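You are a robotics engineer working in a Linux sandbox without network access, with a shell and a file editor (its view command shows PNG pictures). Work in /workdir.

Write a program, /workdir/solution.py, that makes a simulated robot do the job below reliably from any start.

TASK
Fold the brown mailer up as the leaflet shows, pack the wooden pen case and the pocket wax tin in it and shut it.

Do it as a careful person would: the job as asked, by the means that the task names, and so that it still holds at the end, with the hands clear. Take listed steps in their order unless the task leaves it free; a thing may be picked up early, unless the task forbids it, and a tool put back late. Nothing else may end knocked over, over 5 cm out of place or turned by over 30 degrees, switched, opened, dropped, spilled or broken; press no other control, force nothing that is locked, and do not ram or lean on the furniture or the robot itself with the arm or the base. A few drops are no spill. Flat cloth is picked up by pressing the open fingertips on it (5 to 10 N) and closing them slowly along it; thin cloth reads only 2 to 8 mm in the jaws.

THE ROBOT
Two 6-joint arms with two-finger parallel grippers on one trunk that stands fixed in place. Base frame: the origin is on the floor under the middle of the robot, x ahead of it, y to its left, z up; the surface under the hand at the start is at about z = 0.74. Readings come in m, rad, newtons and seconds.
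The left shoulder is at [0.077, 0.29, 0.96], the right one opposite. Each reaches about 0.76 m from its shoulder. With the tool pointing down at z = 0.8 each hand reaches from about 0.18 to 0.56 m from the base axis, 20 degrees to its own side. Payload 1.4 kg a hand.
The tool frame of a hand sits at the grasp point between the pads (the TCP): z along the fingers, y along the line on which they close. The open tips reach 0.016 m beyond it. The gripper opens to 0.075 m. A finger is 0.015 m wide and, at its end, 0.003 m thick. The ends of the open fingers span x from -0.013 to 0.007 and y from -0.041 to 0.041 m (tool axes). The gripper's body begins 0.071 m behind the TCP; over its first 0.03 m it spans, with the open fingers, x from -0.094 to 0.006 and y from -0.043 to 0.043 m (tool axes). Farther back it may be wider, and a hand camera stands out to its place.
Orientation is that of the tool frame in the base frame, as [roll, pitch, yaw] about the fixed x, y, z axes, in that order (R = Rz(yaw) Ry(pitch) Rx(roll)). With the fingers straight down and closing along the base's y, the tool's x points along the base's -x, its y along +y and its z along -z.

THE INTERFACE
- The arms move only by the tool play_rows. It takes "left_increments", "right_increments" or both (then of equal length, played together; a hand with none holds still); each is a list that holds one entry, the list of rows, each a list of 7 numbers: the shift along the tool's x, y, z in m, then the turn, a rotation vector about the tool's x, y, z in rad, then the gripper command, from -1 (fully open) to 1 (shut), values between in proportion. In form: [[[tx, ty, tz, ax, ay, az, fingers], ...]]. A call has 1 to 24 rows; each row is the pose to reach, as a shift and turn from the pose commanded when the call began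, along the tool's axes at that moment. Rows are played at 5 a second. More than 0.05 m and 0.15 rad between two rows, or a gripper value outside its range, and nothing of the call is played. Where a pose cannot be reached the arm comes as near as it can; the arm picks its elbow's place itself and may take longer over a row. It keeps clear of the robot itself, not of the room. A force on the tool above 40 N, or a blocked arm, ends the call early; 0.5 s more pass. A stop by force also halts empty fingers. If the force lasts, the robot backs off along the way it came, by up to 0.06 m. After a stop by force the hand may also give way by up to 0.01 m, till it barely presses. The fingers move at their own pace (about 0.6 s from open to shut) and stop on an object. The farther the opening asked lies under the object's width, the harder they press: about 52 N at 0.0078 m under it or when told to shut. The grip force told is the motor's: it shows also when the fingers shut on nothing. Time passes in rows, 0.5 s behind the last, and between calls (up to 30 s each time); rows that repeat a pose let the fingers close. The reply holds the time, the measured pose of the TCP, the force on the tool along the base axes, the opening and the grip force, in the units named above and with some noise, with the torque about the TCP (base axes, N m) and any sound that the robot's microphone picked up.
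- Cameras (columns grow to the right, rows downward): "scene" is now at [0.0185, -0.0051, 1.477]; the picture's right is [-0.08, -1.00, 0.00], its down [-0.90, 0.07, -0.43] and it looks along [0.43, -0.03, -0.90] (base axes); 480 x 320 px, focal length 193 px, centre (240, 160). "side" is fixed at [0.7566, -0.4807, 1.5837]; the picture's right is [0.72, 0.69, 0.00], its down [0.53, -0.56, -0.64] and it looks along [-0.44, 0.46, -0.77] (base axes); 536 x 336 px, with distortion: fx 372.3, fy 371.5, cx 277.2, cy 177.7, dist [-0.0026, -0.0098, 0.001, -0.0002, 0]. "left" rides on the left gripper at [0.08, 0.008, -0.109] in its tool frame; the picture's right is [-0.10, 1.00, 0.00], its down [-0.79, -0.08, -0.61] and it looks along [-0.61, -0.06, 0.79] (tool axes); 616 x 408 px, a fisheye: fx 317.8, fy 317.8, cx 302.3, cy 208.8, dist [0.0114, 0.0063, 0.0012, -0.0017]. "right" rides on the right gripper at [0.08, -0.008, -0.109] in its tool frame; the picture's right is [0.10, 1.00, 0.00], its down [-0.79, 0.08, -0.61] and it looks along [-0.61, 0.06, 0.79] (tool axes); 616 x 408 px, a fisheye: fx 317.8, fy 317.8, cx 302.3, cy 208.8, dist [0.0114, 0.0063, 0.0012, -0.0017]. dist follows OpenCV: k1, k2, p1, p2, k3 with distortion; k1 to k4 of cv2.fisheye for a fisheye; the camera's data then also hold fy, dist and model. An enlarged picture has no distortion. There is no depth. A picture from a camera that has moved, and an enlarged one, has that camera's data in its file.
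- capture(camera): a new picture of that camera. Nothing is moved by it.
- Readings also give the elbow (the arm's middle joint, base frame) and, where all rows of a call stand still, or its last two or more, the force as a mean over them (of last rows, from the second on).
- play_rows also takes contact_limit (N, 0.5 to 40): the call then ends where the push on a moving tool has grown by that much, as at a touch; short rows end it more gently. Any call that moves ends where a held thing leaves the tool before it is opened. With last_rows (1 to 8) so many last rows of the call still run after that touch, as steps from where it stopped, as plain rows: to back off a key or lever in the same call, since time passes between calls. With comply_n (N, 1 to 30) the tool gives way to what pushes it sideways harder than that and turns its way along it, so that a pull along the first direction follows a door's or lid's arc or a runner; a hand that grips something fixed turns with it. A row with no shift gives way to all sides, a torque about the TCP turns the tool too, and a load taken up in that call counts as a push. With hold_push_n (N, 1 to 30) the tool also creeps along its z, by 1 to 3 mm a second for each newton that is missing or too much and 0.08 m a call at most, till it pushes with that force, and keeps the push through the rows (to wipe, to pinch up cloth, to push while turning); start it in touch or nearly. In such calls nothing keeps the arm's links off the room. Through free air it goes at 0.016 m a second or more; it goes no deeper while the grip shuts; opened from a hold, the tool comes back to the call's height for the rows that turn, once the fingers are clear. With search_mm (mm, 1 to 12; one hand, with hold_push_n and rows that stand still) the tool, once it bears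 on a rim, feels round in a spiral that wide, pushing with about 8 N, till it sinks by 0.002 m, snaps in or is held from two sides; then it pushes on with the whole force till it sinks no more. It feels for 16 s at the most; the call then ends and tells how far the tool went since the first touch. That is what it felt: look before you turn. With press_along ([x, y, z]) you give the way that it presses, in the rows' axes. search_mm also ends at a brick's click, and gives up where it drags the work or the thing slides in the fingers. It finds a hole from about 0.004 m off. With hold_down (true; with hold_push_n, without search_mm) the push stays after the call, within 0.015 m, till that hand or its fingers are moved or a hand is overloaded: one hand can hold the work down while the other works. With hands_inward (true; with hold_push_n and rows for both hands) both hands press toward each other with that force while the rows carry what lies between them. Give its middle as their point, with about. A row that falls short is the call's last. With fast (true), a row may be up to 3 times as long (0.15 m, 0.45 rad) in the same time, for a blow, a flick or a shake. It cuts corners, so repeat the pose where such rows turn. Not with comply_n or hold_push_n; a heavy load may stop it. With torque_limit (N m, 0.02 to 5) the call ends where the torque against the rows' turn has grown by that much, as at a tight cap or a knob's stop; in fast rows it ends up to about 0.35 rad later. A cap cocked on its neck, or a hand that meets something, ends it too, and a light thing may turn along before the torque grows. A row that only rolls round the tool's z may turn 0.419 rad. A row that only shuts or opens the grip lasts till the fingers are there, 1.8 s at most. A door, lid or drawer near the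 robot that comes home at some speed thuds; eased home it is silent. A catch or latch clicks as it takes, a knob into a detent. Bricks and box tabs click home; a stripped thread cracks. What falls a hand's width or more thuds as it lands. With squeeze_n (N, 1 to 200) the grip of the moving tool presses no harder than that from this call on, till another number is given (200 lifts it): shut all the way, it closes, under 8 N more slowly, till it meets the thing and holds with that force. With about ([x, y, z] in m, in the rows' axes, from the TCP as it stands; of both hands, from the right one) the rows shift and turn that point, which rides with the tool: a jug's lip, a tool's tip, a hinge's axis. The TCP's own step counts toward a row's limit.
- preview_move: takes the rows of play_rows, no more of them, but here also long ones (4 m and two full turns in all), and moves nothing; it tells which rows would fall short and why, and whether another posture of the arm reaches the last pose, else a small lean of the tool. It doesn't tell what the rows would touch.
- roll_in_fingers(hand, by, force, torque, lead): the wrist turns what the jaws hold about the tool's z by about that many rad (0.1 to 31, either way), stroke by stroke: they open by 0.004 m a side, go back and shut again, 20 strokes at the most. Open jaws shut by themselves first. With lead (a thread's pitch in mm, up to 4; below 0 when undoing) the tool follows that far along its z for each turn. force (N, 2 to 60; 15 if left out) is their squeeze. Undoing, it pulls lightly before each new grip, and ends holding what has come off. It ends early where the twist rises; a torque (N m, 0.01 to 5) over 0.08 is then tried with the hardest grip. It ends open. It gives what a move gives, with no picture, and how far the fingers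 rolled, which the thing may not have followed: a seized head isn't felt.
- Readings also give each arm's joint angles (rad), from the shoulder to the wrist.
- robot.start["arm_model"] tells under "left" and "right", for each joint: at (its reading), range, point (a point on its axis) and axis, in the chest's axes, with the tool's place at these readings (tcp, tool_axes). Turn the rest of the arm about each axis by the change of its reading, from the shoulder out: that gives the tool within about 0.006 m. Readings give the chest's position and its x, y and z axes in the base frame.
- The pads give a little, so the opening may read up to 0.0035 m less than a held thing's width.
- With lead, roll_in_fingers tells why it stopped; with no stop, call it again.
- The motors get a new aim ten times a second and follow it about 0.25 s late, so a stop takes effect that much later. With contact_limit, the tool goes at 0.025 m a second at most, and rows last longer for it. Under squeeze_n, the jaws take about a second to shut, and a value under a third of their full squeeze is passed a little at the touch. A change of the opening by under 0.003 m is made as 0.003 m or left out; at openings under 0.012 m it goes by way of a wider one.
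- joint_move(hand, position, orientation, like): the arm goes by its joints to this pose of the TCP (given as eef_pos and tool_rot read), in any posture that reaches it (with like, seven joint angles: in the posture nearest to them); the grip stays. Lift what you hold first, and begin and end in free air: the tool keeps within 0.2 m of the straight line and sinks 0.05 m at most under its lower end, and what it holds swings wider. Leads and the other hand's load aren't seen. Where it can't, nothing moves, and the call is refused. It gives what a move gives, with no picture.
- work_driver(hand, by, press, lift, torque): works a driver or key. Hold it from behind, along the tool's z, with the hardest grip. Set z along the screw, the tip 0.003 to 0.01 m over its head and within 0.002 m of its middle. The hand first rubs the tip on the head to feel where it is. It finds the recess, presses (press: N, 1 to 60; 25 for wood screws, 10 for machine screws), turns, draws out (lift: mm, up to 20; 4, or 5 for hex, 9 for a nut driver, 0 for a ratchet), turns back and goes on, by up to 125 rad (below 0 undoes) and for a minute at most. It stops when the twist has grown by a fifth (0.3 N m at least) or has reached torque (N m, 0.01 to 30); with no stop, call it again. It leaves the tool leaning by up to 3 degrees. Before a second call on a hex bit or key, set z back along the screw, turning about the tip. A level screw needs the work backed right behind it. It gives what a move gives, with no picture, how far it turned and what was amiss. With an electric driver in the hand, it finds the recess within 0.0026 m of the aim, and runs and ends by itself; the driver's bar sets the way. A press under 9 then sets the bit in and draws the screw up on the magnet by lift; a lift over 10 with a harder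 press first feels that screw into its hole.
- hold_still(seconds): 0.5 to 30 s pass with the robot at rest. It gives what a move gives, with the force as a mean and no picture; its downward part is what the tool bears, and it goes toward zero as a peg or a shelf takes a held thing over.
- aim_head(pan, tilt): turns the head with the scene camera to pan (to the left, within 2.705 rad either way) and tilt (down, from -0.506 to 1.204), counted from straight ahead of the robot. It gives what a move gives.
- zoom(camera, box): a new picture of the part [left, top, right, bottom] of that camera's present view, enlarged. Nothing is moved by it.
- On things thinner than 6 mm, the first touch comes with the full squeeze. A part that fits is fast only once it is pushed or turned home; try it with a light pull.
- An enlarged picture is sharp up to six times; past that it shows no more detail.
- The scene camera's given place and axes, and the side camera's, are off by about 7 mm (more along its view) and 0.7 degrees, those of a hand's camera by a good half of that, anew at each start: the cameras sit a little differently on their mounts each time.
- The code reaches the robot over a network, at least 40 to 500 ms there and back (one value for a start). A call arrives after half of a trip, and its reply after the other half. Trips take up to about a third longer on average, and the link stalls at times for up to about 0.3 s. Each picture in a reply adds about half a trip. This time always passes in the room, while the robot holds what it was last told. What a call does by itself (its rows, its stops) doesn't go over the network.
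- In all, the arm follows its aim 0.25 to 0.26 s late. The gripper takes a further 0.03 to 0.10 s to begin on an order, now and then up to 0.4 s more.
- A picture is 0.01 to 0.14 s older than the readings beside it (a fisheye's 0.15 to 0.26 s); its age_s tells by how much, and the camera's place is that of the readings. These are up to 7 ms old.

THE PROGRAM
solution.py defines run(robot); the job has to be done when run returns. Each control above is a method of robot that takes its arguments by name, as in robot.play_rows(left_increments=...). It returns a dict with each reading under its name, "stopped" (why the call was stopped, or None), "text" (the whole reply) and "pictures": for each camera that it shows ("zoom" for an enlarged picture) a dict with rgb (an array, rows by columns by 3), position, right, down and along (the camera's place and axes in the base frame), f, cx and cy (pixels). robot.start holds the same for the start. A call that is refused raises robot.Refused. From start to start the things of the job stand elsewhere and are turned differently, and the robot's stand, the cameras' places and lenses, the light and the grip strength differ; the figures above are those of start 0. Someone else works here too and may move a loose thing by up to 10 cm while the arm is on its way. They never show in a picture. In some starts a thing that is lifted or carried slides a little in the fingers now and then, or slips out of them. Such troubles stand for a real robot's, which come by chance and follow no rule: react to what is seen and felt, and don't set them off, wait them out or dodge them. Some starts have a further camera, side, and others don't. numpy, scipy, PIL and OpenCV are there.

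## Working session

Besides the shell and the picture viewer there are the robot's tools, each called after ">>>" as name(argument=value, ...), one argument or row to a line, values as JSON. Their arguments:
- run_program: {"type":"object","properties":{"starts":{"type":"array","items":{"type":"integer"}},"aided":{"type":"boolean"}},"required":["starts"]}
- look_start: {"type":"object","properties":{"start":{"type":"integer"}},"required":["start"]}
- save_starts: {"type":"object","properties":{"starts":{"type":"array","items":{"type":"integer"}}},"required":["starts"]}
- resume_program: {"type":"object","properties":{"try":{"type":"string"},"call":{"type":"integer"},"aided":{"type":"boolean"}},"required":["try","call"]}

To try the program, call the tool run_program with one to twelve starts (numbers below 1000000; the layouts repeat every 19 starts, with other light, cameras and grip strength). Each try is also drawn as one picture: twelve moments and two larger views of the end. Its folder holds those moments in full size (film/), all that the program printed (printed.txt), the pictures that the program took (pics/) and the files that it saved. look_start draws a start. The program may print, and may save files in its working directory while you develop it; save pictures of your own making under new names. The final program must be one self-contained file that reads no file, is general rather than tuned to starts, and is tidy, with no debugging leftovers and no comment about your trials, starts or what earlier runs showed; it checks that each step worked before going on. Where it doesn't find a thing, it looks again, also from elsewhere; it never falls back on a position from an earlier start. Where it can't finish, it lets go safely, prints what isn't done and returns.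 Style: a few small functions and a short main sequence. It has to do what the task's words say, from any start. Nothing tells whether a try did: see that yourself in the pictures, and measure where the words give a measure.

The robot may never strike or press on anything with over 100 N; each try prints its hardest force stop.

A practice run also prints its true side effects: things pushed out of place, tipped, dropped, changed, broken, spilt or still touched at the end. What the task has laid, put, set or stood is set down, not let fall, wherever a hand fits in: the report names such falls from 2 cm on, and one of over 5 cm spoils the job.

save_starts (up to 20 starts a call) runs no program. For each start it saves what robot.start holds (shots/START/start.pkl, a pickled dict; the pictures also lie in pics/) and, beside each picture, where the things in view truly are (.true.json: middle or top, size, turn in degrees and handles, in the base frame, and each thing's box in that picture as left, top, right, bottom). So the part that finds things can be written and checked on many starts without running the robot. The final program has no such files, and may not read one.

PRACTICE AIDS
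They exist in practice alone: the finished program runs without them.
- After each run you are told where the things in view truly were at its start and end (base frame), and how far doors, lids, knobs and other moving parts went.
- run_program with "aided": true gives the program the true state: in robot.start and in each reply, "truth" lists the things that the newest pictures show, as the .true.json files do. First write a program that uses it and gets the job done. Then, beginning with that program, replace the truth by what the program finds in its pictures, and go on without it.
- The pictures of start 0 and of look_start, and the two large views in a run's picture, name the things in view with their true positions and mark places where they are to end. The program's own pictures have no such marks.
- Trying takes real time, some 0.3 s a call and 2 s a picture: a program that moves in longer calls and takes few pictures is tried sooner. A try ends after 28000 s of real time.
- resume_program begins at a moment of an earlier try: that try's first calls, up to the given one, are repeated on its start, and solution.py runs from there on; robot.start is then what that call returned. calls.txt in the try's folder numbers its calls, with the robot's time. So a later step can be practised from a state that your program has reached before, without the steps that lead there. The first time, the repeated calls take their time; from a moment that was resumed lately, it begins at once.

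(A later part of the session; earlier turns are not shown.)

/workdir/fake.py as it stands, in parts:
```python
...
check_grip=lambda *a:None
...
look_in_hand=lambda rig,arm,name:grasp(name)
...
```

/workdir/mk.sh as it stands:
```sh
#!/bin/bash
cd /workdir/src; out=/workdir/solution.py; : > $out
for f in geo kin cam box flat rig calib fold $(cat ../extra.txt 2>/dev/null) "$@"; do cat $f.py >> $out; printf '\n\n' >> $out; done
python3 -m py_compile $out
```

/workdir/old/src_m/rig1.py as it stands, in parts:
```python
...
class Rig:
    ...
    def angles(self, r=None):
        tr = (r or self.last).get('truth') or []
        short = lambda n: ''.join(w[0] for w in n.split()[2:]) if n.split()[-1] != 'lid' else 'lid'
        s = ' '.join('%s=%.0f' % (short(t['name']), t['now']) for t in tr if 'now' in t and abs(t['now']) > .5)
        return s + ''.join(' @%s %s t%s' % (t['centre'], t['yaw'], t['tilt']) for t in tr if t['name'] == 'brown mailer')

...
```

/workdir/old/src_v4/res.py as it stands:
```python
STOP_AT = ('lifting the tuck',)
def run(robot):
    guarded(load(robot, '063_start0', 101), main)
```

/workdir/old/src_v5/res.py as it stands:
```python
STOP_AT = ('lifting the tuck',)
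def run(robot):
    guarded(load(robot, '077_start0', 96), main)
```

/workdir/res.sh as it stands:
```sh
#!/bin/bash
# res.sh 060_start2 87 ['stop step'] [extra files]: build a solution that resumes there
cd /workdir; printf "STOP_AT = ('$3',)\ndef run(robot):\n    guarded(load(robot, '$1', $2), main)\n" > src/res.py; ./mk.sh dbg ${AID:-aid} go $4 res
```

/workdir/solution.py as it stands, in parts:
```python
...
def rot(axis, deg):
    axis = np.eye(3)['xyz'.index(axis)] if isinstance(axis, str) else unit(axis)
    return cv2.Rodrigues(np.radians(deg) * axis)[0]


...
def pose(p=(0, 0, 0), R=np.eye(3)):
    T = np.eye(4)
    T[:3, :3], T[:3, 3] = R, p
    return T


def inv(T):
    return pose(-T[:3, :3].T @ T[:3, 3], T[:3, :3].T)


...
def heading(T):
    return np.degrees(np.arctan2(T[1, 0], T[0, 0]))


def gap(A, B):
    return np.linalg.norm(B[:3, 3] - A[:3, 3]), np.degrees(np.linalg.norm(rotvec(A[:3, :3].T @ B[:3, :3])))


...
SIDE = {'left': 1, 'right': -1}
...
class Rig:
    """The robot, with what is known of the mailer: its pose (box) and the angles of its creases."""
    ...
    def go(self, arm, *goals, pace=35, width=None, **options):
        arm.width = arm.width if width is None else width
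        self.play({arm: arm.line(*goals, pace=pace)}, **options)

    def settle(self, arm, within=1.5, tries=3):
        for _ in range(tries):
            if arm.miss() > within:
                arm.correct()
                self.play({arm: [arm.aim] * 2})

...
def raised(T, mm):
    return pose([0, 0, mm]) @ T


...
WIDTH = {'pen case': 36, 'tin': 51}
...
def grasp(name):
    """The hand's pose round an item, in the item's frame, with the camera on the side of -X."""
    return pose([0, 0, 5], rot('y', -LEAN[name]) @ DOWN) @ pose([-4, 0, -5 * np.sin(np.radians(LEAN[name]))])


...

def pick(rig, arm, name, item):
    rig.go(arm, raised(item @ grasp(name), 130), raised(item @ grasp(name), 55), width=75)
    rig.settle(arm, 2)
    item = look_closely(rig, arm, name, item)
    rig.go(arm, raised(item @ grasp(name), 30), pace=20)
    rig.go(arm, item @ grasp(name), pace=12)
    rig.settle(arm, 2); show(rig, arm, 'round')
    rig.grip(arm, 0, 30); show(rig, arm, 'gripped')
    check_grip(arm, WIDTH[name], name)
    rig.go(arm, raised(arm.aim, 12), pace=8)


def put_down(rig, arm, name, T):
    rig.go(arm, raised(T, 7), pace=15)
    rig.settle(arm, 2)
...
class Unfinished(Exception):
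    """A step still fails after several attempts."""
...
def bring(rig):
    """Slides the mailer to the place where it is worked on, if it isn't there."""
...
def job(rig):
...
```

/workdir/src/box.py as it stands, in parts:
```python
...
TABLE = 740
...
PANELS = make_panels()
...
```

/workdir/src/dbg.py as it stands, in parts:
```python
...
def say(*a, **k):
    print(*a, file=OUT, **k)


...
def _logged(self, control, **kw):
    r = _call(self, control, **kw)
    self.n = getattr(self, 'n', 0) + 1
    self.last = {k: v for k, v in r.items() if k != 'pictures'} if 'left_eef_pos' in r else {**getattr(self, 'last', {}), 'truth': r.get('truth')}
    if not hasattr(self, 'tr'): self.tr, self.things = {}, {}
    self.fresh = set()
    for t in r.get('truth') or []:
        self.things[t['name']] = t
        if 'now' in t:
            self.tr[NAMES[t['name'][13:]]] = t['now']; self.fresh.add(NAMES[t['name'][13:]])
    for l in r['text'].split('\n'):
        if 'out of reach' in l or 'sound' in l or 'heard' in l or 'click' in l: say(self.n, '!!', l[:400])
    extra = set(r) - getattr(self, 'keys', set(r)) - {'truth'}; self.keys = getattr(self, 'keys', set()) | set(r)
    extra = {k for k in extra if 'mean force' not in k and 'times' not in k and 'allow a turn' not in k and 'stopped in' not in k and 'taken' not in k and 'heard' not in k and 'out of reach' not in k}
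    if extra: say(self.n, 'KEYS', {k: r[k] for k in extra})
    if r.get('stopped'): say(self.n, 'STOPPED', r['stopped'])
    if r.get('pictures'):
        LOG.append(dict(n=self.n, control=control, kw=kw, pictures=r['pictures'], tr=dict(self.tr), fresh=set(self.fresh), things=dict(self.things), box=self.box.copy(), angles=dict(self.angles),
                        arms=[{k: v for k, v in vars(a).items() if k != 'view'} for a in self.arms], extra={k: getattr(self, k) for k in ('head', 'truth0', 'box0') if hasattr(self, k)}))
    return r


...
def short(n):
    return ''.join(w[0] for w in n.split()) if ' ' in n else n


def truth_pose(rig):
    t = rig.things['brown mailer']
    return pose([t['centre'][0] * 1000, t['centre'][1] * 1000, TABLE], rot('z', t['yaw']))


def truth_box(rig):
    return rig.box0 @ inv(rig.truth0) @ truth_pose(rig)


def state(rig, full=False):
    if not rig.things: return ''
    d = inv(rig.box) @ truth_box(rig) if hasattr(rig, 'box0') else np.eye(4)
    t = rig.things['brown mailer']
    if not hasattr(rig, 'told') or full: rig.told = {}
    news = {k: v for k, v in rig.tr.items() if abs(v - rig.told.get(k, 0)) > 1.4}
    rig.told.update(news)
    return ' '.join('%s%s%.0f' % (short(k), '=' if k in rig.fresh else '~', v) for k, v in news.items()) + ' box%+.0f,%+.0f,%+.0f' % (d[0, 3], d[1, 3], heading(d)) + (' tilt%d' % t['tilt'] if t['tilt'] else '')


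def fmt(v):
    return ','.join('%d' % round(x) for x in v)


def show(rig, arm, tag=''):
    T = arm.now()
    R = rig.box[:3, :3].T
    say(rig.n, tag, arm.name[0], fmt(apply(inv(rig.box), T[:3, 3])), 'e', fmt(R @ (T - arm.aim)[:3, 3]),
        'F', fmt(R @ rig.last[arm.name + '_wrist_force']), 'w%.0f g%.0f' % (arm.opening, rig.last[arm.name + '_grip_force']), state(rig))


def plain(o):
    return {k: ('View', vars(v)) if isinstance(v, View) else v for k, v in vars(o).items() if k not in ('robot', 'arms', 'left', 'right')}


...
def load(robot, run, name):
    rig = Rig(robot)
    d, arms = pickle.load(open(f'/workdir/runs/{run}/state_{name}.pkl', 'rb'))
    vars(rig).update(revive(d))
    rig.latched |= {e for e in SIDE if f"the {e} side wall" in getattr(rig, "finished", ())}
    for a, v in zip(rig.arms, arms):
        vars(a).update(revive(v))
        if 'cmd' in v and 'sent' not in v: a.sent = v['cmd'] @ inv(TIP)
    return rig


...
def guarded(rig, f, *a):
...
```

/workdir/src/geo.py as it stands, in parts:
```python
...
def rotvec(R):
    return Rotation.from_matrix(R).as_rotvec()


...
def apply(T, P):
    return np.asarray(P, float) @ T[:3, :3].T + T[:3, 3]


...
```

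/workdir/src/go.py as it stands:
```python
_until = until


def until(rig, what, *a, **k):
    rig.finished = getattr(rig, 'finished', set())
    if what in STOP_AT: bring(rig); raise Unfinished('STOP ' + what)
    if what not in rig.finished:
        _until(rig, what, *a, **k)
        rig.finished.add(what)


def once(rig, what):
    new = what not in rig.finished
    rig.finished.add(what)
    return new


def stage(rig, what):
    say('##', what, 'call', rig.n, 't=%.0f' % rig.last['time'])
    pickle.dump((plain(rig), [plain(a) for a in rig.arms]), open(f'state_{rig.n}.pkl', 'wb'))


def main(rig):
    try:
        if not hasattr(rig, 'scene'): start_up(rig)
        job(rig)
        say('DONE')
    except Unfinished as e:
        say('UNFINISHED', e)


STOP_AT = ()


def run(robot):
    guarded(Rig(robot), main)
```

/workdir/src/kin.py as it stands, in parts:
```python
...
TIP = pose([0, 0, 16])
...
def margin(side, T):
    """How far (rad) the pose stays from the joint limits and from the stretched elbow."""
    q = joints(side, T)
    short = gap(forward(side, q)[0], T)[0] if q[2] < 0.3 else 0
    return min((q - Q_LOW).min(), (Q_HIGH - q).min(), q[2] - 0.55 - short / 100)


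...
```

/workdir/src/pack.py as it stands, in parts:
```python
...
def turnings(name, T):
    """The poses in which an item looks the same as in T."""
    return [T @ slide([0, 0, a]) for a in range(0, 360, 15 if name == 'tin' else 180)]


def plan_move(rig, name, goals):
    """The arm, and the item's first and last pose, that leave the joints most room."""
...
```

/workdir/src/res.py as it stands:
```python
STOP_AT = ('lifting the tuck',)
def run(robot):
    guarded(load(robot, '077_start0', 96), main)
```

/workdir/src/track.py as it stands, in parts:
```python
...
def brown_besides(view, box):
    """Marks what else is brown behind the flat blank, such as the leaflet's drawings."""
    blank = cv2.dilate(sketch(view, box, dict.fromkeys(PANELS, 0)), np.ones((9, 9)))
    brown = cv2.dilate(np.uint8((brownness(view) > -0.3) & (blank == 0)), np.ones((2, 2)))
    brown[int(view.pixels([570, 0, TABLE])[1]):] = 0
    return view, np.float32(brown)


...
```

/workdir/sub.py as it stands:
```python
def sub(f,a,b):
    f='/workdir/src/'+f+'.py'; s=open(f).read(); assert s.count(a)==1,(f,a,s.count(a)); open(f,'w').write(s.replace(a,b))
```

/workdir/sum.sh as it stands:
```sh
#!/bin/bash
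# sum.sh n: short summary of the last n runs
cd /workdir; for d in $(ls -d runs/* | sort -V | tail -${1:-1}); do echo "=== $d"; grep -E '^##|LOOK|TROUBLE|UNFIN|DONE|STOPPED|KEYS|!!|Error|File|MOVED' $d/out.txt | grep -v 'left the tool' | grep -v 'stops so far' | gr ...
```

```bash
cd /workdir && python3 - <<'E'
from sub import sub
sub('pack','''    rig.go(arm, raised(arm.aim, 12), pace=8)
''','''    rig.go(arm, raised(arm.aim, 12), pace=8)
    return item @ grasp(name)
''')
sub('pack','''    pick(rig, arm, name, item)
    T = goal @ grasp(name)
    beside = pose(rig.box[:3, :3] @ [260 * arm.u, -25, 0]) @ T
    rig.go(arm, raised(beside, 15), pace=25)
    check_grip(arm, WIDTH[name], name)
    T = goal @ look_in_hand(rig, arm, name)
    rig.go(arm, raised(beside, 75), pose(rig.box[:3, 1] * -15) @ raised(T, 80), raised(T, 75), pace=28); show(rig, arm, 'over')
    check_grip(arm, WIDTH[name], name)
    T = goal @ look_in_hand(rig, arm, name)
    rig.go(arm, raised(T, 75))
    rig.settle(arm, 2)
    put_down(rig, arm, name, T)
    rig.go(arm, raised(arm.aim, 110))
''','''    origin = pick(rig, arm, name, item)
    beside = pose(rig.box[:3, :3] @ [260 * arm.u, -25, 0]) @ goal @ grasp(name)
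    rig.go(arm, raised(beside, 15), pace=25)
    T = goal @ look_in_hand(rig, arm, name)
    try:
        rig.go(arm, raised(beside, 75), pose(rig.box[:3, 1] * -15) @ raised(T, 80), raised(T, 75), pace=28); show(rig, arm, 'over')
        T = goal @ look_in_hand(rig, arm, name)
        rig.go(arm, raised(T, 75))
        rig.settle(arm, 2)
        put_down(rig, arm, name, T)
    except Trouble:
        if arm.width == 0 and arm.opening > 10:
            rig.go(arm, raised(arm.aim, (T - arm.aim)[2, 3] + 80), raised(beside, 80), raised(beside, 15), raised(origin, 15), pace=25)
            put_down(rig, arm, name, origin)
        raise
    rig.go(arm, raised(arm.aim, 110))
''')
sub('dbg',"if k not in ('robot', 'arms', 'left', 'right')}","if k not in ('robot', 'arms', 'left', 'right', 'backdrop')}")
sub('dbg','''    rig.latched |= {e for e in SIDE if f"the {e} side wall" in getattr(rig, "finished", ())}
''','''    rig.backdrop = brown_besides(rig.scene, rig.box0)
''')
sub('dbg',"    if not rig.things: return ''\n","    if 'brown mailer' not in rig.things: return ''\n")
sub('dbg',"if hasattr(rig, 'box0') else np.eye(4)","if hasattr(rig, 'truth0') else np.eye(4)")
sub('dbg',"box=self.box.copy(), angles=dict(self.angles),","box=self.box.copy(), angles=dict(self.angles), loose=set(self.loose), seen=dict(self.seen),")
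open('src/dbg.py','a').write('''

def started(rig):
    rig.box0 = rig.box
    for arm in rig.arms: say(arm.zero * 1000, arm.mount[:3, 3])
    if rig.things:
        rig.truth0 = truth_pose(rig)
        say('frame', (rig.box0 - rig.truth0)[:2, 3], heading(inv(rig.truth0) @ rig.box0))


def looked(rig, fit, box, angles):
    aided = hasattr(rig, 'truth0')
    d, e = inv(rig.box) @ box, inv(truth_box(rig)) @ box if aided else np.eye(4)
    out = ['%s%.0f' % (short(k), v) + ('/%.0f' % rig.tr[k] if aided and abs(v - rig.tr.get(k, v)) > 3.5 and k[-3:] not in ('top', 'ner') else '') for k, v in angles.items()
           if (k in rig.loose and abs(v - rig.seen[k]) > 3.5) or aided and k in rig.loose and abs(v - rig.tr.get(k, v)) > 6 and k[-3:] not in ('top', 'ner')]
    say(rig.n, 'LOOK', *out, 'q%.0f' % (100 * fit) if fit < 0.9 else '', 'box%+.0f,%+.0f,%+.0f' % (d[0, 3], d[1, 3], heading(d)) if gap(d, np.eye(4))[0] > 5 or abs(heading(d)) > 2.5 else '',
        'ERR%+.0f,%+.0f,%+.0f' % (e[0, 3], e[1, 3], heading(e)) if gap(e, np.eye(4))[0] > 3.5 or abs(heading(e)) > 1.5 else '')


def found(rig, name, item, score):
    t, err = rig.things.get({'pen case': 'wooden pen case', 'tin': 'pocket wax tin'}[name]), ''
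    if t and hasattr(rig, 'truth0'):
        U = rig.box0 @ inv(rig.truth0) @ pose([t['centre'][0] * 1000, t['centre'][1] * 1000, t['centre'][2] * 1000 - 9], rot('z', t['yaw']))
        err = 'err ' + fmt((item - U)[:3, 3]) + ' tilt %d' % t['tilt']
    say(rig.n, 'item', name, '%.2f' % score, fmt(item[:3, 3]), 'in box', fmt((inv(rig.box) @ item)[:3, 3]), '%.0f' % heading(inv(rig.box) @ item), err)
''')
open('src/go.py','w').write('''_until = until


def until(rig, what, *a, **k):
    if what in STOP_AT: bring(rig); raise Unfinished('STOP ' + what)
    if what not in rig.finished:
        _until(rig, what, *a, **k)
        if 'lifting' not in what or what == 'lifting the tuck' and rig.angles['front'] > 40: rig.finished.add(what)


def once(rig, what):
    new = what not in rig.finished
    rig.finished.add(what)
    return new


def stage(rig, what):
    say('##', what, 'call', rig.n, 't=%.0f' % rig.last['time'])
    pickle.dump((plain(rig), [plain(a) for a in rig.arms]), open(f'state_{rig.n}.pkl', 'wb'))


def main(rig):
    rig.finished = getattr(rig, 'finished', set())
    try:
        job(rig)
        say('DONE')
    except Unfinished as e:
        say('UNFINISHED', e)


STOP_AT = ()


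def run(robot):
    guarded(Rig(robot), main)
''')
E
sed -i "s/if 'lifting' not in what or what == 'lifting the tuck' and rig.angles\['front'\] > 40: rig.finished.add(what)/if 'lifting' not in what: rig.finished.add(what)/" src/go.py
echo "track items look pack lid main" > extra.txt; sed -i 's/\${AID:-aid} //' res.sh; ./mk.sh dbg go && python3 -m pyflakes solution.py 2>/dev/null | head; cat fake.py | head -60
```

```text
"""Runs steps on a stand-in that follows every aim exactly; tells how far poses had to be leaned and the least margin."""
exec(open('/workdir/dev.py').read())
for f in ('pack','lid'): exec(open(f'/workdir/src/{f}.py').read())
show=say=lambda *a,**k:None
REC=[]; _reach=reachable
def reachable(side,T):
    U=_reach(side,T); REC.append((side,gap(T,U)[1],margin(side,U),U)); return U
class FA(Arm):
    def __init__(s,name):
        s.name,s.side,s.u=name,SIDE[name],-SIDE[name]; s.zero=np.zeros(6); s.width=75; s.lead,s.trim=np.zeros((2,6)); s.force,s.point=np.zeros((2,3)); s.aim=parked(s); s.q=joints(s.side,s.aim); s.opening=60
    def now(s): return s.aim
class FR(Rig):
    def __init__(s,box,**angles):
        s.left,s.right=s.arms=[FA(n) for n in SIDE]; s.box=box; s.angles=dict.fromkeys(PANELS,0.0); s.angles.update(angles); s.clicks=0; s.latched=set(e for e in SIDE if angles.get(e+' outer',0)>80); s.items={}
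    def send(s,*a): s.clicks+=2
    def call(s,*a,**k): pass
check_grip=lambda *a:None
look_closely=lambda rig,arm,name,item:item
look_in_hand=lambda rig,arm,name:grasp(name)
def trial(f,box,angles,*args,items={}):
    r=FR(box,**angles); r.items=dict(items); REC.clear(); f(r,*[getattr(r,a) if a in SIDE else a for a in args]); return max(x[1] for x in REC),min(x[2] for x in REC),r
WALLS={'front':88,'back':84,'lid':-10,'tuck':17}
EARS={**WALLS,**{f'{e} {w} ear':88 for e in SIDE for w in ('front','back')}}
SIDES={**EARS,'back':89,**{f'{e} {w}':90 for e in SIDE for w in ('outer','top','inner')}}
TUCK={**SIDES,'lid':-20,'tuck':62}
WINGS={**TUCK,'lid':-24,'left wing':100,'right wing':100}
if __name__=='__main__':
    for tag,f,ang,args in [('ears',turn_ears,WALLS,('left',)),('rock',rock,EARS,('left',)),('side',fold_side,EARS,('left',)),('side2',fold_side,{**EARS,'left outer':90},('right',)),('tuck',crease_tuck,SIDES,('left',)),('wing',crease_wing,TUCK,('left',)),('shut',shut_lid,WINGS,('right',))]:
        out=[]
        for x in (360,375,390,405):
            w=[trial(f,BOX(x,y,-90+a),ang,*args)[:2] for y,a in ((-10,-5),(10,5),(-10,5),(10,-5))]
            out.append('x%d lean %2.0f m %.2f'%(x,max(v[0] for v in w),min(v[1] for v in w)))
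        print(tag.ljust(6),' | '.join(out))
    for yaw in (0,180):
        for x in (345,395):
            r=FR(BOX(x,70 if yaw else -70,yaw),**WALLS); r.goal=BOX(392)
            o=[]
            for k in range(4):
                carry(r); park(r); o.append('%s %d,%d,%d'%(REC[-1][0],*r.box[:2,3],heading(r.box)))
                if gap(r.box,r.goal)[1]<1: break
            print(yaw,x,o)
```

>>> run_program(
  starts=[0,3,4,6],
  aided=true,
)

```text
start 0: the program ran to its end; ended at 393 s after 241 calls; force stops 0; side effects: none; picture: runs/080_start0/film.png
truly, at the start (base frame, m): brown mailer middle [0.368, -0.059, 0.741], turned 118.0 degrees; wooden pen case middle [0.342, -0.305, 0.749], turned 48.0 degrees; brown mailer inside top [0.365, -0.061, 0.743], turned 118.0 degrees; pocket wax tin middle [0.373, 0.333, 0.749], turned -54.0 degrees; brown mailer right inner wall middle [0.274, 0.116, 0.741], turned to 0.0 degrees (shut 90.0, open 0.0); brown mailer right wall top middle [0.289, 0.087, 0.741], turned to 0.0 degrees (shut 90.0, open 0.0); brown mailer back wall middle [0.291, -0.101, 0.741], turned to -0.0 degrees (shut 90.0, open 0.0); brown mailer right outer wall middle [0.306, 0.057, 0.741], turned to -0.0 degrees (shut 90.0, open 0.0); brown mailer right front ear middle [0.386, 0.091, 0.741], turned to -0.0 degrees (shut 90.0, open 0.0); brown mailer left back ear middle [0.351, -0.208, 0.741], turned to 0.0 degrees (shut 90.0, open 0.0); brown mailer lid middle [0.215, -0.142, 0.741], turned to -0.0 degrees (shut 90.0, open 0.0); brown mailer left lid wing middle [0.268, -0.241, 0.741], turned to 0.0 degrees (shut 90.0, open 0.0); brown mailer right back ear middle [0.233, 0.008, 0.741], turned to 0.0 degrees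 (shut 90.0, open 0.0); brown mailer left outer wall middle [0.431, -0.174, 0.741], turned to -0.0 degrees (shut 90.0, open 0.0); brown mailer left wall top middle [0.447, -0.204, 0.741], turned to 0.0 degrees (shut 90.0, open 0.0); brown mailer right lid wing middle [0.161, -0.044, 0.741], turned to 0.0 degrees (shut 90.0, open 0.0)
truly, at the end (base frame, m): brown mailer middle [0.359, 0.062, 0.742], turned 177.0 degrees; wooden pen case middle [0.427, -0.441, 0.749], turned 0.0 degrees; brown mailer inside top [0.359, 0.058, 0.743], turned 177.0 degrees; pocket wax tin middle [0.419, 0.413, 0.749], turned -113.0 degrees; brown mailer tuck flap middle [0.347, -0.193, 0.751], turned to 21.2 degrees (shut 90.0, open 0.0); brown mailer right front ear middle [0.24, 0.132, 0.77], turned to -9.7 degrees (shut 90.0, open 0.0); brown mailer front wall middle [0.362, 0.122, 0.772], turned to 85.1 degrees (shut 90.0, open 0.0); brown mailer right lid wing middle [0.239, -0.108, 0.742], turned to 0.2 degrees (shut 90.0, open 0.0); brown mailer lid middle [0.351, -0.113, 0.742], turned to -0.0 degrees (shut 90.0, open 0.0); brown mailer left front ear middle [0.484, 0.12, 0.77], turned to -9.7 degrees (shut 90.0, open 0.0); brown mailer right outer wall middle [0.228, 0.068, 0.742], turned to 0.1 degrees (shut 90.0, open 0.0); brown mailer left lid wing middle [0.463, -0.119, 0.742], turned to 1.4 degrees (shut 90.0, open 0.0); brown mailer right wall top middle [0.194, 0.069, 0.742], turned to -0.2 degrees (shut 90.0, open 0.0); brown mailer right inner wall middle [0.161, 0.071, 0.741], turned to -0.2 degrees (shut 90.0, open 0.0)
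truly, parts that move: brown mailer right inner wall turns from 90 (shut) to 0 (open) degrees: 0 at the start, -0.2 to 0 on the way, -0.2 at the end; brown mailer right wall top turns from 90 (shut) to 0 (open) degrees: 0 at the start, -0.2 to 0 on the way, -0.2 at the end; brown mailer back wall turns from 90 (shut) to 0 (open) degrees: -0 at the start, -0 to -0 on the way, 0 at the end; brown mailer right outer wall turns from 90 (shut) to 0 (open) degrees: -0 at the start, -0 to 0.1 on the way, 0.1 at the end; brown mailer right front ear turns from 90 (shut) to 0 (open) degrees: -0 at the start, -25.9 to -0 on the way, -9.7 at the end; brown mailer left back ear turns from 90 (shut) to 0 (open) degrees: 0 at the start, 0 to 1.4 on the way, 1.4 at the end; brown mailer lid turns from 90 (shut) to 0 (open) degrees: -0 at the start, -0 to -0 on the way, -0 at the end; brown mailer left lid wing turns from 90 (shut) to 0 (open) degrees: 0 at the start, 0 to 1.4 on the way, 1.4 at the end

start 3: the program ran to its end; ended at 422 s after 231 calls; force stops 0; side effects: none; picture: runs/080_start3/film.png
truly, at the start (base frame, m): brown mailer middle [0.28, 0.019, 0.741], turned -116.0 degrees; wooden pen case middle [0.442, -0.284, 0.749], turned 14.0 degrees; brown mailer inside top [0.284, 0.017, 0.743], turned -116.0 degrees; pocket wax tin middle [0.26, 0.337, 0.749], turned -70.0 degrees; brown mailer left inner wall middle [0.366, 0.198, 0.741], turned to 0.0 degrees (shut 90.0, open 0.0); brown mailer left wall top middle [0.352, 0.168, 0.741], turned to 0.0 degrees (shut 90.0, open 0.0); brown mailer right back ear middle [0.304, -0.129, 0.741], turned to 0.0 degrees (shut 90.0, open 0.0); brown mailer left outer wall middle [0.337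, 0.138, 0.741], turned to -0.0 degrees (shut 90.0, open 0.0); brown mailer right lid wing middle [0.389, -0.158, 0.741], turned to 0.0 degrees (shut 90.0, open 0.0); brown mailer left front ear middle [0.255, 0.168, 0.741], turned to -0.0 degrees (shut 90.0, open 0.0); brown mailer back wall middle [0.359, -0.019, 0.741], turned to -0.0 degrees (shut 90.0, open 0.0); brown mailer right outer wall middle [0.223, -0.099, 0.741], turned to -0.0 degrees (shut 90.0, open 0.0); brown mailer right wall top middle [0.208, -0.13, 0.741], turned to 0.0 degrees (shut 90.0, open 0.0); brown mailer left back ear middle [0.411, 0.092, 0.741], turned to 0.0 degrees (shut 90.0, open 0.0); brown mailer lid middle [0.437, -0.057, 0.741], turned to -0.0 degrees (shut 90.0, open 0.0); brown mailer right inner wall middle [0.193, -0.16, 0.741], turned to 0.0 degrees (shut 90.0, open 0.0)
truly, at the end (base frame, m): brown mailer middle [0.345, 0.072, 0.742], turned -176.0 degrees; wooden pen case middle [0.428, -0.429, 0.749], turned 1.0 degrees; brown mailer inside top [0.345, 0.068, 0.743], turned -176.0 degrees; pocket wax tin middle [0.415, 0.445, 0.749], turned -162.0 degrees; brown mailer tuck flap middle [0.363, -0.183, 0.75], turned to 17.8 degrees (shut 90.0, open 0.0); brown mailer right front ear middle [0.218, 0.128, 0.77], turned to -10.9 degrees (shut 90.0, open 0.0); brown mailer front wall middle [0.34, 0.132, 0.772], turned to 85.5 degrees (shut 90.0, open 0.0); brown mailer right lid wing middle [0.246, -0.11, 0.742], turned to -0.0 degrees (shut 90.0, open 0.0); brown mailer lid middle [0.357, -0.102, 0.742], turned to -0.1 degrees (shut 90.0, open 0.0); brown mailer left front ear middle [0.462, 0.146, 0.77], turned to -10.9 degrees (shut 90.0, open 0.0); brown mailer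 right outer wall middle [0.214, 0.063, 0.742], turned to 0.0 degrees (shut 90.0, open 0.0); brown mailer left lid wing middle [0.469, -0.094, 0.742], turned to 1.3 degrees (shut 90.0, open 0.0); brown mailer right wall top middle [0.18, 0.06, 0.742], turned to 0.5 degrees (shut 90.0, open 0.0); brown mailer right inner wall middle [0.147, 0.058, 0.742], turned to 0.5 degrees (shut 90.0, open 0.0); brown mailer right back ear middle [0.228, -0.023, 0.742], turned to -0.1 degrees (shut 90.0, open 0.0)
truly, parts that move: brown mailer left inner wall turns from 90 (shut) to 0 (open) degrees: 0 at the start, 0 to 0.8 on the way, 0.8 at the end; brown mailer left wall top turns from 90 (shut) to 0 (open) degrees: 0 at the start, 0 to 1.1 on the way, 1.1 at the end; brown mailer right back ear turns from 90 (shut) to 0 (open) degrees: 0 at the start, -0.1 to 0 on the way, -0.1 at the end; brown mailer left outer wall turns from 90 (shut) to 0 (open) degrees: -0 at the start, -0 to 0.7 on the way, 0.7 at the end; brown mailer right lid wing turns from 90 (shut) to 0 (open) degrees: 0 at the start, 0 to 0 on the way, -0 at the end; brown mailer left front ear turns from 90 (shut) to 0 (open) degrees: -0 at the start, -27.4 to -0 on the way, -10.9 at the end; brown mailer back wall turns from 90 (shut) to 0 (open) degrees: -0 at the start, -0.3 to -0 on the way, -0.3 at the end; brown mailer right outer wall turns from 90 (shut) to 0 (open) degrees: -0 at the start, -0 to 0.1 on the way, 0 at the end

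start 4: the program ran to its end; ended at 285 s after 169 calls; force stops 0; side effects: none; picture: runs/080_start4/film.png
truly, at the start (base frame, m): brown mailer middle [0.319, -0.026, 0.741], turned -118.0 degrees; wooden pen case middle [0.489, -0.323, 0.749], turned 89.0 degrees; brown mailer inside top [0.323, -0.028, 0.743], turned -118.0 degrees; pocket wax tin middle [0.215, 0.151, 0.749], turned 122.0 degrees; brown mailer left front ear middle [0.3, 0.123, 0.741], turned to -0.0 degrees (shut 90.0, open 0.0); brown mailer left outer wall middle [0.381, 0.09, 0.741], turned to -0.0 degrees (shut 90.0, open 0.0); brown mailer left wall top middle [0.397, 0.12, 0.741], turned to 0.0 degrees (shut 90.0, open 0.0); brown mailer front wall middle [0.242, 0.016, 0.741], turned to 0.0 degrees (shut 90.0, open 0.0); brown mailer left inner wall middle [0.413, 0.149, 0.741], turned to 0.0 degrees (shut 90.0, open 0.0); brown mailer left back ear middle [0.453, 0.042, 0.741], turned to 0.0 degrees (shut 90.0, open 0.0); brown mailer back wall middle [0.397, -0.067, 0.741], turned to -0.0 degrees (shut 90.0, open 0.0); brown mailer right front ear middle [0.185, -0.093, 0.741], turned to -0.0 degrees (shut 90.0, open 0.0); brown mailer left lid wing middle [0.526, -0.01, 0.741], turned to 0.0 degrees (shut 90.0, open 0.0); brown mailer right outer wall middle [0.257, -0.142, 0.741], turned to -0.0 degrees (shut 90.0, open 0.0); brown mailer lid middle [0.473, -0.108, 0.741], turned to -0.0 degrees (shut 90.0, open 0.0); brown mailer right back ear middle [0.338, -0.175, 0.741], turned to 0.0 degrees (shut 90.0, open 0.0)
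truly, at the end (base frame, m): brown mailer middle [0.319, -0.026, 0.741], turned -118.0 degrees; wooden pen case middle [0.427, -0.427, 0.749], turned -177.0 degrees; brown mailer inside top [0.323, -0.028, 0.743], turned -118.0 degrees; pocket wax tin middle [0.215, 0.151, 0.749], turned 122.0 degrees; brown mailer right inner wall middle [0.225, -0.201, 0.741], turned to 0.0 degrees (shut 90.0, open 0.0); brown mailer right wall top middle [0.241, -0.172, 0.741], turned to 0.0 degrees (shut 90.0, open 0.0); brown mailer right back ear middle [0.338, -0.175, 0.741], turned to 0.0 degrees (shut 90.0, open 0.0); brown mailer right lid wing middle [0.421, -0.207, 0.741], turned to 0.0 degrees (shut 90.0, open 0.0); brown mailer right outer wall middle [0.257, -0.142, 0.741], turned to -0.0 degrees (shut 90.0, open 0.0); brown mailer left front ear middle [0.3, 0.123, 0.741], turned to -0.0 degrees (shut 90.0, open 0.0); brown mailer left inner wall middle [0.413, 0.149, 0.741], turned to 0.0 degrees (shut 90.0, open 0.0); brown mailer right front ear middle [0.185, -0.093, 0.741], turned to -0.0 degrees (shut 90.0, open 0.0); brown mailer left wall top middle [0.397, 0.12, 0.741], turned to 0.0 degrees (shut 90.0, open 0.0); brown mailer left outer wall middle [0.381, 0.09, 0.741], turned to -0.0 degrees (shut 90.0, open 0.0); brown mailer lid middle [0.473, -0.108, 0.741], turned to -0.0 degrees (shut 90.0, open 0.0); brown mailer back wall middle [0.397, -0.067, 0.741], turned to -0.0 degrees (shut 90.0, open 0.0)
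truly, parts that move: brown mailer left front ear turns from 90 (shut) to 0 (open) degrees: -0 at the start, -0 to -0 on the way, -0 at the end; brown mailer left outer wall turns from 90 (shut) to 0 (open) degrees: -0 at the start, -0 to -0 on the way, -0 at the end; brown mailer left wall top turns from 90 (shut) to 0 (open) degrees: 0 at the start, 0 to 0 on the way, 0 at the end; brown mailer front wall turns from 90 (shut) to 0 (open) degrees: 0 at the start, 0 to 0 on the way, 0 at the end; brown mailer left inner wall turns from 90 (shut) to 0 (open) degrees: 0 at the start, 0 to 0 on the way, 0 at the end; brown mailer left back ear turns from 90 (shut) to 0 (open) degrees: 0 at the start, 0 to 0 on the way, 0 at the end; brown mailer back wall turns from 90 (shut) to 0 (open) degrees: -0 at the start, -0 to -0 on the way, -0 at the end; brown mailer right front ear turns from 90 (shut) to 0 (open) degrees: -0 at the start, -0 to -0 on the way, -0 at the end

start 6: the program ran to its end; ended at 302 s after 197 calls; force stops 0; side effects: none; picture: runs/080_start6/film.png
truly, at the start (base frame, m): brown mailer middle [0.279, 0.038, 0.741], turned -79.0 degrees; wooden pen case middle [0.428, -0.215, 0.749], turned 75.0 degrees; brown mailer inside top [0.283, 0.039, 0.743], turned -79.0 degrees; pocket wax tin middle [0.4, 0.462, 0.749], turned -120.0 degrees; brown mailer right outer wall middle [0.305, -0.09, 0.741], turned to -0.0 degrees (shut 90.0, open 0.0); brown mailer right front ear middle [0.218, -0.099, 0.741], turned to -0.0 degrees (shut 90.0, open 0.0); brown mailer front wall middle [0.193, 0.021, 0.741], turned to 0.0 degrees (shut 90.0, open 0.0); brown mailer right wall top middle [0.312, -0.124, 0.741], turned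 to 0.0 degrees (shut 90.0, open 0.0); brown mailer right back ear middle [0.388, -0.065, 0.741], turned to 0.0 degrees (shut 90.0, open 0.0); brown mailer left back ear middle [0.339, 0.176, 0.741], turned to 0.0 degrees (shut 90.0, open 0.0); brown mailer left lid wing middle [0.428, 0.183, 0.741], turned to 0.0 degrees (shut 90.0, open 0.0); brown mailer right inner wall middle [0.318, -0.156, 0.741], turned to 0.0 degrees (shut 90.0, open 0.0); brown mailer back wall middle [0.365, 0.056, 0.741], turned to -0.0 degrees (shut 90.0, open 0.0); brown mailer left inner wall middle [0.239, 0.233, 0.741], turned to 0.0 degrees (shut 90.0, open 0.0); brown mailer left wall top middle [0.246, 0.2, 0.741], turned to 0.0 degrees (shut 90.0, open 0.0); brown mailer left outer wall middle [0.253, 0.167, 0.741], turned to -0.0 degrees (shut 90.0, open 0.0)
truly, at the end (base frame, m): brown mailer middle [0.35, -0.052, 0.742], turned -2.0 degrees; wooden pen case middle [0.434, -0.438, 0.749], turned 2.0 degrees; brown mailer inside top [0.35, -0.048, 0.743], turned -2.0 degrees; pocket wax tin middle [0.4, 0.462, 0.749], turned -120.0 degrees; brown mailer tuck flap middle [0.358, 0.205, 0.742], turned to 1.3 degrees (shut 90.0, open 0.0); brown mailer left lid wing middle [0.244, 0.126, 0.742], turned to 0.1 degrees (shut 90.0, open 0.0); brown mailer left front ear middle [0.224, -0.135, 0.742], turned to 0.1 degrees (shut 90.0, open 0.0); brown mailer front wall middle [0.347, -0.14, 0.741], turned to 0.0 degrees (shut 90.0, open 0.0); brown mailer lid middle [0.355, 0.122, 0.741], turned to 0.0 degrees (shut 90.0, open 0.0); brown mailer right front ear middle [0.469, -0.143, 0.742], turned to 0.0 degrees (shut 90.0, open 0.0); brown mailer right lid wing middle [0.467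, 0.119, 0.742], turned to 0.1 degrees (shut 90.0, open 0.0); brown mailer left back ear middle [0.23, 0.038, 0.742], turned to 0.0 degrees (shut 90.0, open 0.0); brown mailer left outer wall middle [0.218, -0.048, 0.742], turned to 0.0 degrees (shut 90.0, open 0.0); brown mailer left wall top middle [0.184, -0.047, 0.742], turned to 0.0 degrees (shut 90.0, open 0.0); brown mailer back wall middle [0.353, 0.036, 0.742], turned to -0.0 degrees (shut 90.0, open 0.0)
truly, parts that move: brown mailer right outer wall turns from 90 (shut) to 0 (open) degrees: -0 at the start, -0 to -0 on the way, 0 at the end; brown mailer right front ear turns from 90 (shut) to 0 (open) degrees: -0 at the start, -0.1 to -0 on the way, 0 at the end; brown mailer front wall turns from 90 (shut) to 0 (open) degrees: 0 at the start, 0 to 0 on the way, 0 at the end; brown mailer right wall top turns from 90 (shut) to 0 (open) degrees: 0 at the start, -0.1 to 0 on the way, -0.1 at the end; brown mailer right back ear turns from 90 (shut) to 0 (open) degrees: 0 at the start, 0 to 0 on the way, 0 at the end; brown mailer left back ear turns from 90 (shut) to 0 (open) degrees: 0 at the start, 0 to 0 on the way, 0 at the end; brown mailer left lid wing turns from 90 (shut) to 0 (open) degrees: 0 at the start, 0 to 0.1 on the way, 0.1 at the end; brown mailer right inner wall turns from 90 (shut) to 0 (open) degrees: 0 at the start, 0 to 0.1 on the way, 0.1 at the end
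```

```bash
cd /workdir && ./sum.sh 4; grep -E 'item|blank|frame' runs/080_start4/out.txt runs/080_start0/out.txt | cut -d: -f2 | cut -c1-110; tail -8 runs/080_start0/out.txt
```

```text
=== runs/080_start0
setting the pen case aside @81 -> setting the tin aside @104 TROUBLE the tin is not in the jaws -> moving @127 ->box-28,+5,-10 moving @147 ->box-17,+6,-3 moving @167 ->box-9,+3,-1 lifting the tuck @184 ->tuck22 lifting the front @200 ->front19/15 front wall @219 File "solution.py", line 1712, in guarded File "solution.py", line 1770, in main File "solution.py", line 1597, in job File "solution.py", line 1560, in raise_walls File "solution.py", line 1543, in raise_wall File "solution.py", line 1507, in attempt File "solution.py", line 1204, in look File "solution.py", line 1189, in guesses TypeError: can't multiply sequence by non-int of type 'numpy.bool' 

=== runs/080_start3
setting the pen case aside @83 -> setting the tin aside @108 -> moving @134 ->box-4,+17,+10 moving @155 ->box+0,+5,+4 lifting the tuck @172 ->tuck17 lifting the front @191 ->front14 front wall @207 File "solution.py", line 1712, in guarded File "solution.py", line 1770, in main File "solution.py", line 1597, in job File "solution.py", line 1560, in raise_walls File "solution.py", line 1543, in raise_wall File "solution.py", line 1507, in attempt File "solution.py", line 1204, in look File "solution.py", line 1189, in guesses TypeError: can't multiply sequence by non-int of type 'numpy.bool' 

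=== runs/080_start4
setting the pen case aside @83 -> setting the tin aside @114 115 !! left hand out of reach, (row 13: the arm would meet the robot's body; short by 0.007 m and 0.0 rad) 116 !! left hand out of reach, (row 1: the arm would meet the robot's body; short by 0.008 m and 0.035 rad) 117 !! left hand out of reach, (row 1: the arm would meet the robot's body; short by 0.014 m and 0.035 rad) TROUBLE a pose was out of reach -> setting the tin aside @125 126 !! left hand out of reach, (row 13: the arm would meet the robot's body; short by 0.005 m and 0.0 rad) 127 !! left hand out of reach, (row 1: the arm would meet the robot's body; short by 0.008 m and 0.017 rad) 128 !! left hand out of reach, (row 1: the arm would meet the robot's body; short by 0.014 m and 0.035 rad) TROUBLE a pose was out of reach -> setting the tin aside @136 137 !! left hand out of reach, (row 13: the arm would meet the robot's body; short by 0.005 m and 0.0 rad) 138 !! left hand out of reach, (row 1: the arm would meet the robot's body; short by 0.008 m and 0.035 rad) 139 !! left hand out of reach, (row 1: the arm would meet the robot's body; short by 0.013 m and 0.035 rad) TROUBLE a pose was out of reach -> setting the tin aside @147 148 !! left hand out of reach, (row 13: the arm would meet the robot's body; short by 0.006 m and 0.0 rad) 149 !! left hand out of reach, (row 1: the arm would meet the robot's body; short by 0.007 m and 0.035 rad) 150 !! left hand out of reach, (row 1: the arm would meet the robot's body; short by 0.013 m and 0.035 rad) TROUBLE a pose was out of reach -> setting the tin aside @158 159 !! left hand out of reach, (row 13: the arm would meet the robot's body; short by 0.005 m and 0.0 rad) 160 !! left hand out of reach, (row 1: the arm would meet the robot's body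; short by 0.007 m and 0.035 rad) 161 !! left hand out of reach, (row 1: the arm would meet the robot's body; short by 0.012 m and 0.035 rad) TROUBLE a pose was out of reach -> UNFINISHED setting the tin aside 

=== runs/080_start6
setting the pen case aside @83 -> moving @108 ->box-58,-6,-19 moving @128 ->box-10,+25,-16 moving @148 ->box+0,+4,-3 lifting the tuck @165 ->box+2,+6,+1 lifting the tuck @181 File "solution.py", line 1712, in guarded File "solution.py", line 1770, in main File "solution.py", line 1597, in job File "solution.py", line 1558, in raise_walls File "solution.py", line 1752, in until File "solution.py", line 1526, in until File "solution.py", line 1507, in attempt File "solution.py", line 1204, in look File "solution.py", line 1189, in guesses TypeError: can't multiply sequence by non-int of type 'numpy.bool' 

blank 0.70
blank 0.70
blank 0.70
frame [  2.2 -10.7] -1.7907925140113181
83 item pen case 0.98 483,-340,740 in box 183,291,0 -153 err 1,-1,0 tilt 0
89 item pen case 0.81 482,-341,740 in box 184,291,0 27 err 0,-2,0 tilt 0
112 item pen case 0.98 418,-443,740 in box 305,286,0 121 err 1,-2,0 tilt 0
114 item tin 0.99 223,144,740 in box -108,-175,0 120 err 0,1,0 tilt 0
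125 item tin 0.99 223,144,740 in box -108,-175,0 120 err 0,1,0 tilt 0
136 item tin 0.99 223,144,740 in box -108,-175,0 120 err 0,1,0 tilt 0
147 item tin 0.99 223,144,740 in box -108,-175,0 120 err 0,1,0 tilt 0
158 item tin 0.99 223,144,740 in box -108,-175,0 120 err 0,1,0 tilt 0
169 item tin 0.99 223,144,740 in box -108,-175,0 120 err 0,1,0 tilt 0
blank 0.69
blank 0.69
blank 0.69
frame [-8.9  3.9] 1.0706350347184952
81 item pen case 0.99 335,-302,740 in box -204,141,0 -71 err -3,-1,0 tilt 0
83 item pen case 0.86 336,-302,740 in box -205,140,0 -71 err -2,-1,0 tilt 0
102 item pen case 0.99 421,-437,740 in box -365,132,0 -119 err -4,-1,0 tilt 0
104 item tin 0.99 361,339,740 in box 343,-193,0 -119 err 4,2,0 tilt 0
110 item tin 0.99 359,342,740 in box 346,-192,0 -44 err 2,5,0 tilt 0
127 item tin 0.99 407,421,740 in box 395,-272,0 -119 err 6,3,0 tilt 0
  File "solution.py", line 1204, in look
    best = observe(rig, rig.box, guesses(rig), rig.loose, 12)
  File "solution.py", line 1189, in guesses
    found = [rig.angles] + [rig.seen] * (max(abs(rig.seen[name] - rig.angles[name]) for name in PANELS) > 8)
TypeError: can't multiply sequence by non-int of type 'numpy.bool'

tuck=21 front=85 rfe=-10 lfe=-10 box+3,-1,-1
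STATE end call 241
```

```bash
cd /workdir && python3 - <<'E'
from sub import sub
sub('look','''    found = [rig.angles] + [rig.seen] * (max(abs(rig.seen[name] - rig.angles[name]) for name in PANELS) > 8)
    return found + [{**rig.angles, end + ' outer': 52, end + ' top': 45, end + ' inner': 64}
                    for end in SIDE if end + ' outer' in rig.loose and rig.angles[end + ' outer'] > 80]
''','''    sprung = [{**rig.angles, end + ' outer': 52, end + ' top': 45, end + ' inner': 64}
              for end in SIDE if end + ' outer' in rig.loose and rig.angles[end + ' outer'] > 80]
    changed = any(abs(rig.seen[name] - rig.angles[name]) > 8 for name in PANELS)
    return [rig.angles, *[rig.seen] * changed, *sprung]
''')
E
cat > src/e15.py <<'E'
def main(rig):
    arm = rig.left
    item = rig.items['tin']
    a, it, goal = plan_move(rig, 'tin', lambda arm: [pose([420, 440 * arm.side, TABLE])])
    say('plan', heading(it))
    first = True
    for T in turnings('tin', item):
        G = T @ grasp('tin')
        m = min(margin(1, raised(G, z)) for z in (0, 60))
        if m < 0.05: continue
        rows = [inv(arm.sent) @ raised(G, z) @ inv(TIP) for z in (130, 55, 0)]
        r = rig.robot.preview_move(left_increments=[[np.r_[T[:3, 3] / 1000, rotvec(T[:3, :3]), -1].tolist() for T in rows]])
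        if first: say({k: v for k, v in r.items() if k not in ('truth', 'pictures')}); first = False
        say('%.0f m %.2f' % (heading(T), m), apply(G, [[100, 0, -125], [-44, 0, -180], [-94, 0, -75]])[:, 0], re.findall(r'row \d: [^)]*', r['text']))
E
./res.sh 080_start4 114 '' e15
```

```text
(no output)
```

>>> resume_program(
  try="runs/080_start4",
  call=114,
  aided=true,
)

```text
start 4: the program ran to its end; ended at 218 s after 15 calls; force stops 0; side effects: none; picture: runs/081_start4/film.png
truly, at the start (base frame, m): brown mailer middle [0.319, -0.026, 0.741], turned -118.0 degrees; wooden pen case middle [0.489, -0.323, 0.749], turned 89.0 degrees; brown mailer inside top [0.323, -0.028, 0.743], turned -118.0 degrees; pocket wax tin middle [0.215, 0.151, 0.749], turned 122.0 degrees; brown mailer left front ear middle [0.3, 0.123, 0.741], turned to -0.0 degrees (shut 90.0, open 0.0); brown mailer left outer wall middle [0.381, 0.09, 0.741], turned to -0.0 degrees (shut 90.0, open 0.0); brown mailer left wall top middle [0.397, 0.12, 0.741], turned to 0.0 degrees (shut 90.0, open 0.0); brown mailer front wall middle [0.242, 0.016, 0.741], turned to 0.0 degrees (shut 90.0, open 0.0); brown mailer left inner wall middle [0.413, 0.149, 0.741], turned to 0.0 degrees (shut 90.0, open 0.0); brown mailer left back ear middle [0.453, 0.042, 0.741], turned to 0.0 degrees (shut 90.0, open 0.0); brown mailer back wall middle [0.397, -0.067, 0.741], turned to -0.0 degrees (shut 90.0, open 0.0); brown mailer right front ear middle [0.185, -0.093, 0.741], turned to -0.0 degrees (shut 90.0, open 0.0); brown mailer left lid wing middle [0.526, -0.01, 0.741], turned to 0.0 degrees (shut 90.0, open 0.0); brown mailer right outer wall middle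 [0.257, -0.142, 0.741], turned to -0.0 degrees (shut 90.0, open 0.0); brown mailer lid middle [0.473, -0.108, 0.741], turned to -0.0 degrees (shut 90.0, open 0.0); brown mailer right back ear middle [0.338, -0.175, 0.741], turned to 0.0 degrees (shut 90.0, open 0.0)
truly, at the end (base frame, m): brown mailer middle [0.319, -0.026, 0.741], turned -118.0 degrees; wooden pen case middle [0.427, -0.427, 0.749], turned -177.0 degrees; brown mailer inside top [0.323, -0.028, 0.743], turned -118.0 degrees; pocket wax tin middle [0.215, 0.151, 0.749], turned 122.0 degrees; brown mailer right inner wall middle [0.225, -0.201, 0.741], turned to 0.0 degrees (shut 90.0, open 0.0); brown mailer right wall top middle [0.241, -0.172, 0.741], turned to 0.0 degrees (shut 90.0, open 0.0); brown mailer right back ear middle [0.338, -0.175, 0.741], turned to 0.0 degrees (shut 90.0, open 0.0); brown mailer right lid wing middle [0.421, -0.207, 0.741], turned to 0.0 degrees (shut 90.0, open 0.0); brown mailer right outer wall middle [0.257, -0.142, 0.741], turned to -0.0 degrees (shut 90.0, open 0.0); brown mailer left front ear middle [0.3, 0.123, 0.741], turned to -0.0 degrees (shut 90.0, open 0.0); brown mailer left inner wall middle [0.413, 0.149, 0.741], turned to 0.0 degrees (shut 90.0, open 0.0); brown mailer right front ear middle [0.185, -0.093, 0.741], turned to -0.0 degrees (shut 90.0, open 0.0); brown mailer left wall top middle [0.397, 0.12, 0.741], turned to 0.0 degrees (shut 90.0, open 0.0); brown mailer left outer wall middle [0.381, 0.09, 0.741], turned to -0.0 degrees (shut 90.0, open 0.0); brown mailer lid middle [0.473, -0.108, 0.741], turned to -0.0 degrees (shut 90.0, open 0.0); brown mailer back wall middle [0.397, -0.067, 0.741], turned to -0.0 degrees (shut 90.0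, open 0.0)
truly, parts that move: brown mailer left front ear turns from 90 (shut) to 0 (open) degrees: -0 at the start, -0 to -0 on the way, -0 at the end; brown mailer left outer wall turns from 90 (shut) to 0 (open) degrees: -0 at the start, -0 to -0 on the way, -0 at the end; brown mailer left wall top turns from 90 (shut) to 0 (open) degrees: 0 at the start, 0 to 0 on the way, 0 at the end; brown mailer front wall turns from 90 (shut) to 0 (open) degrees: 0 at the start, 0 to 0 on the way, 0 at the end; brown mailer left inner wall turns from 90 (shut) to 0 (open) degrees: 0 at the start, 0 to 0 on the way, 0 at the end; brown mailer left back ear turns from 90 (shut) to 0 (open) degrees: 0 at the start, 0 to 0 on the way, 0 at the end; brown mailer back wall turns from 90 (shut) to 0 (open) degrees: -0 at the start, -0 to -0 on the way, -0 at the end; brown mailer right front ear turns from 90 (shut) to 0 (open) degrees: -0 at the start, -0 to -0 on the way, -0 at the end
```

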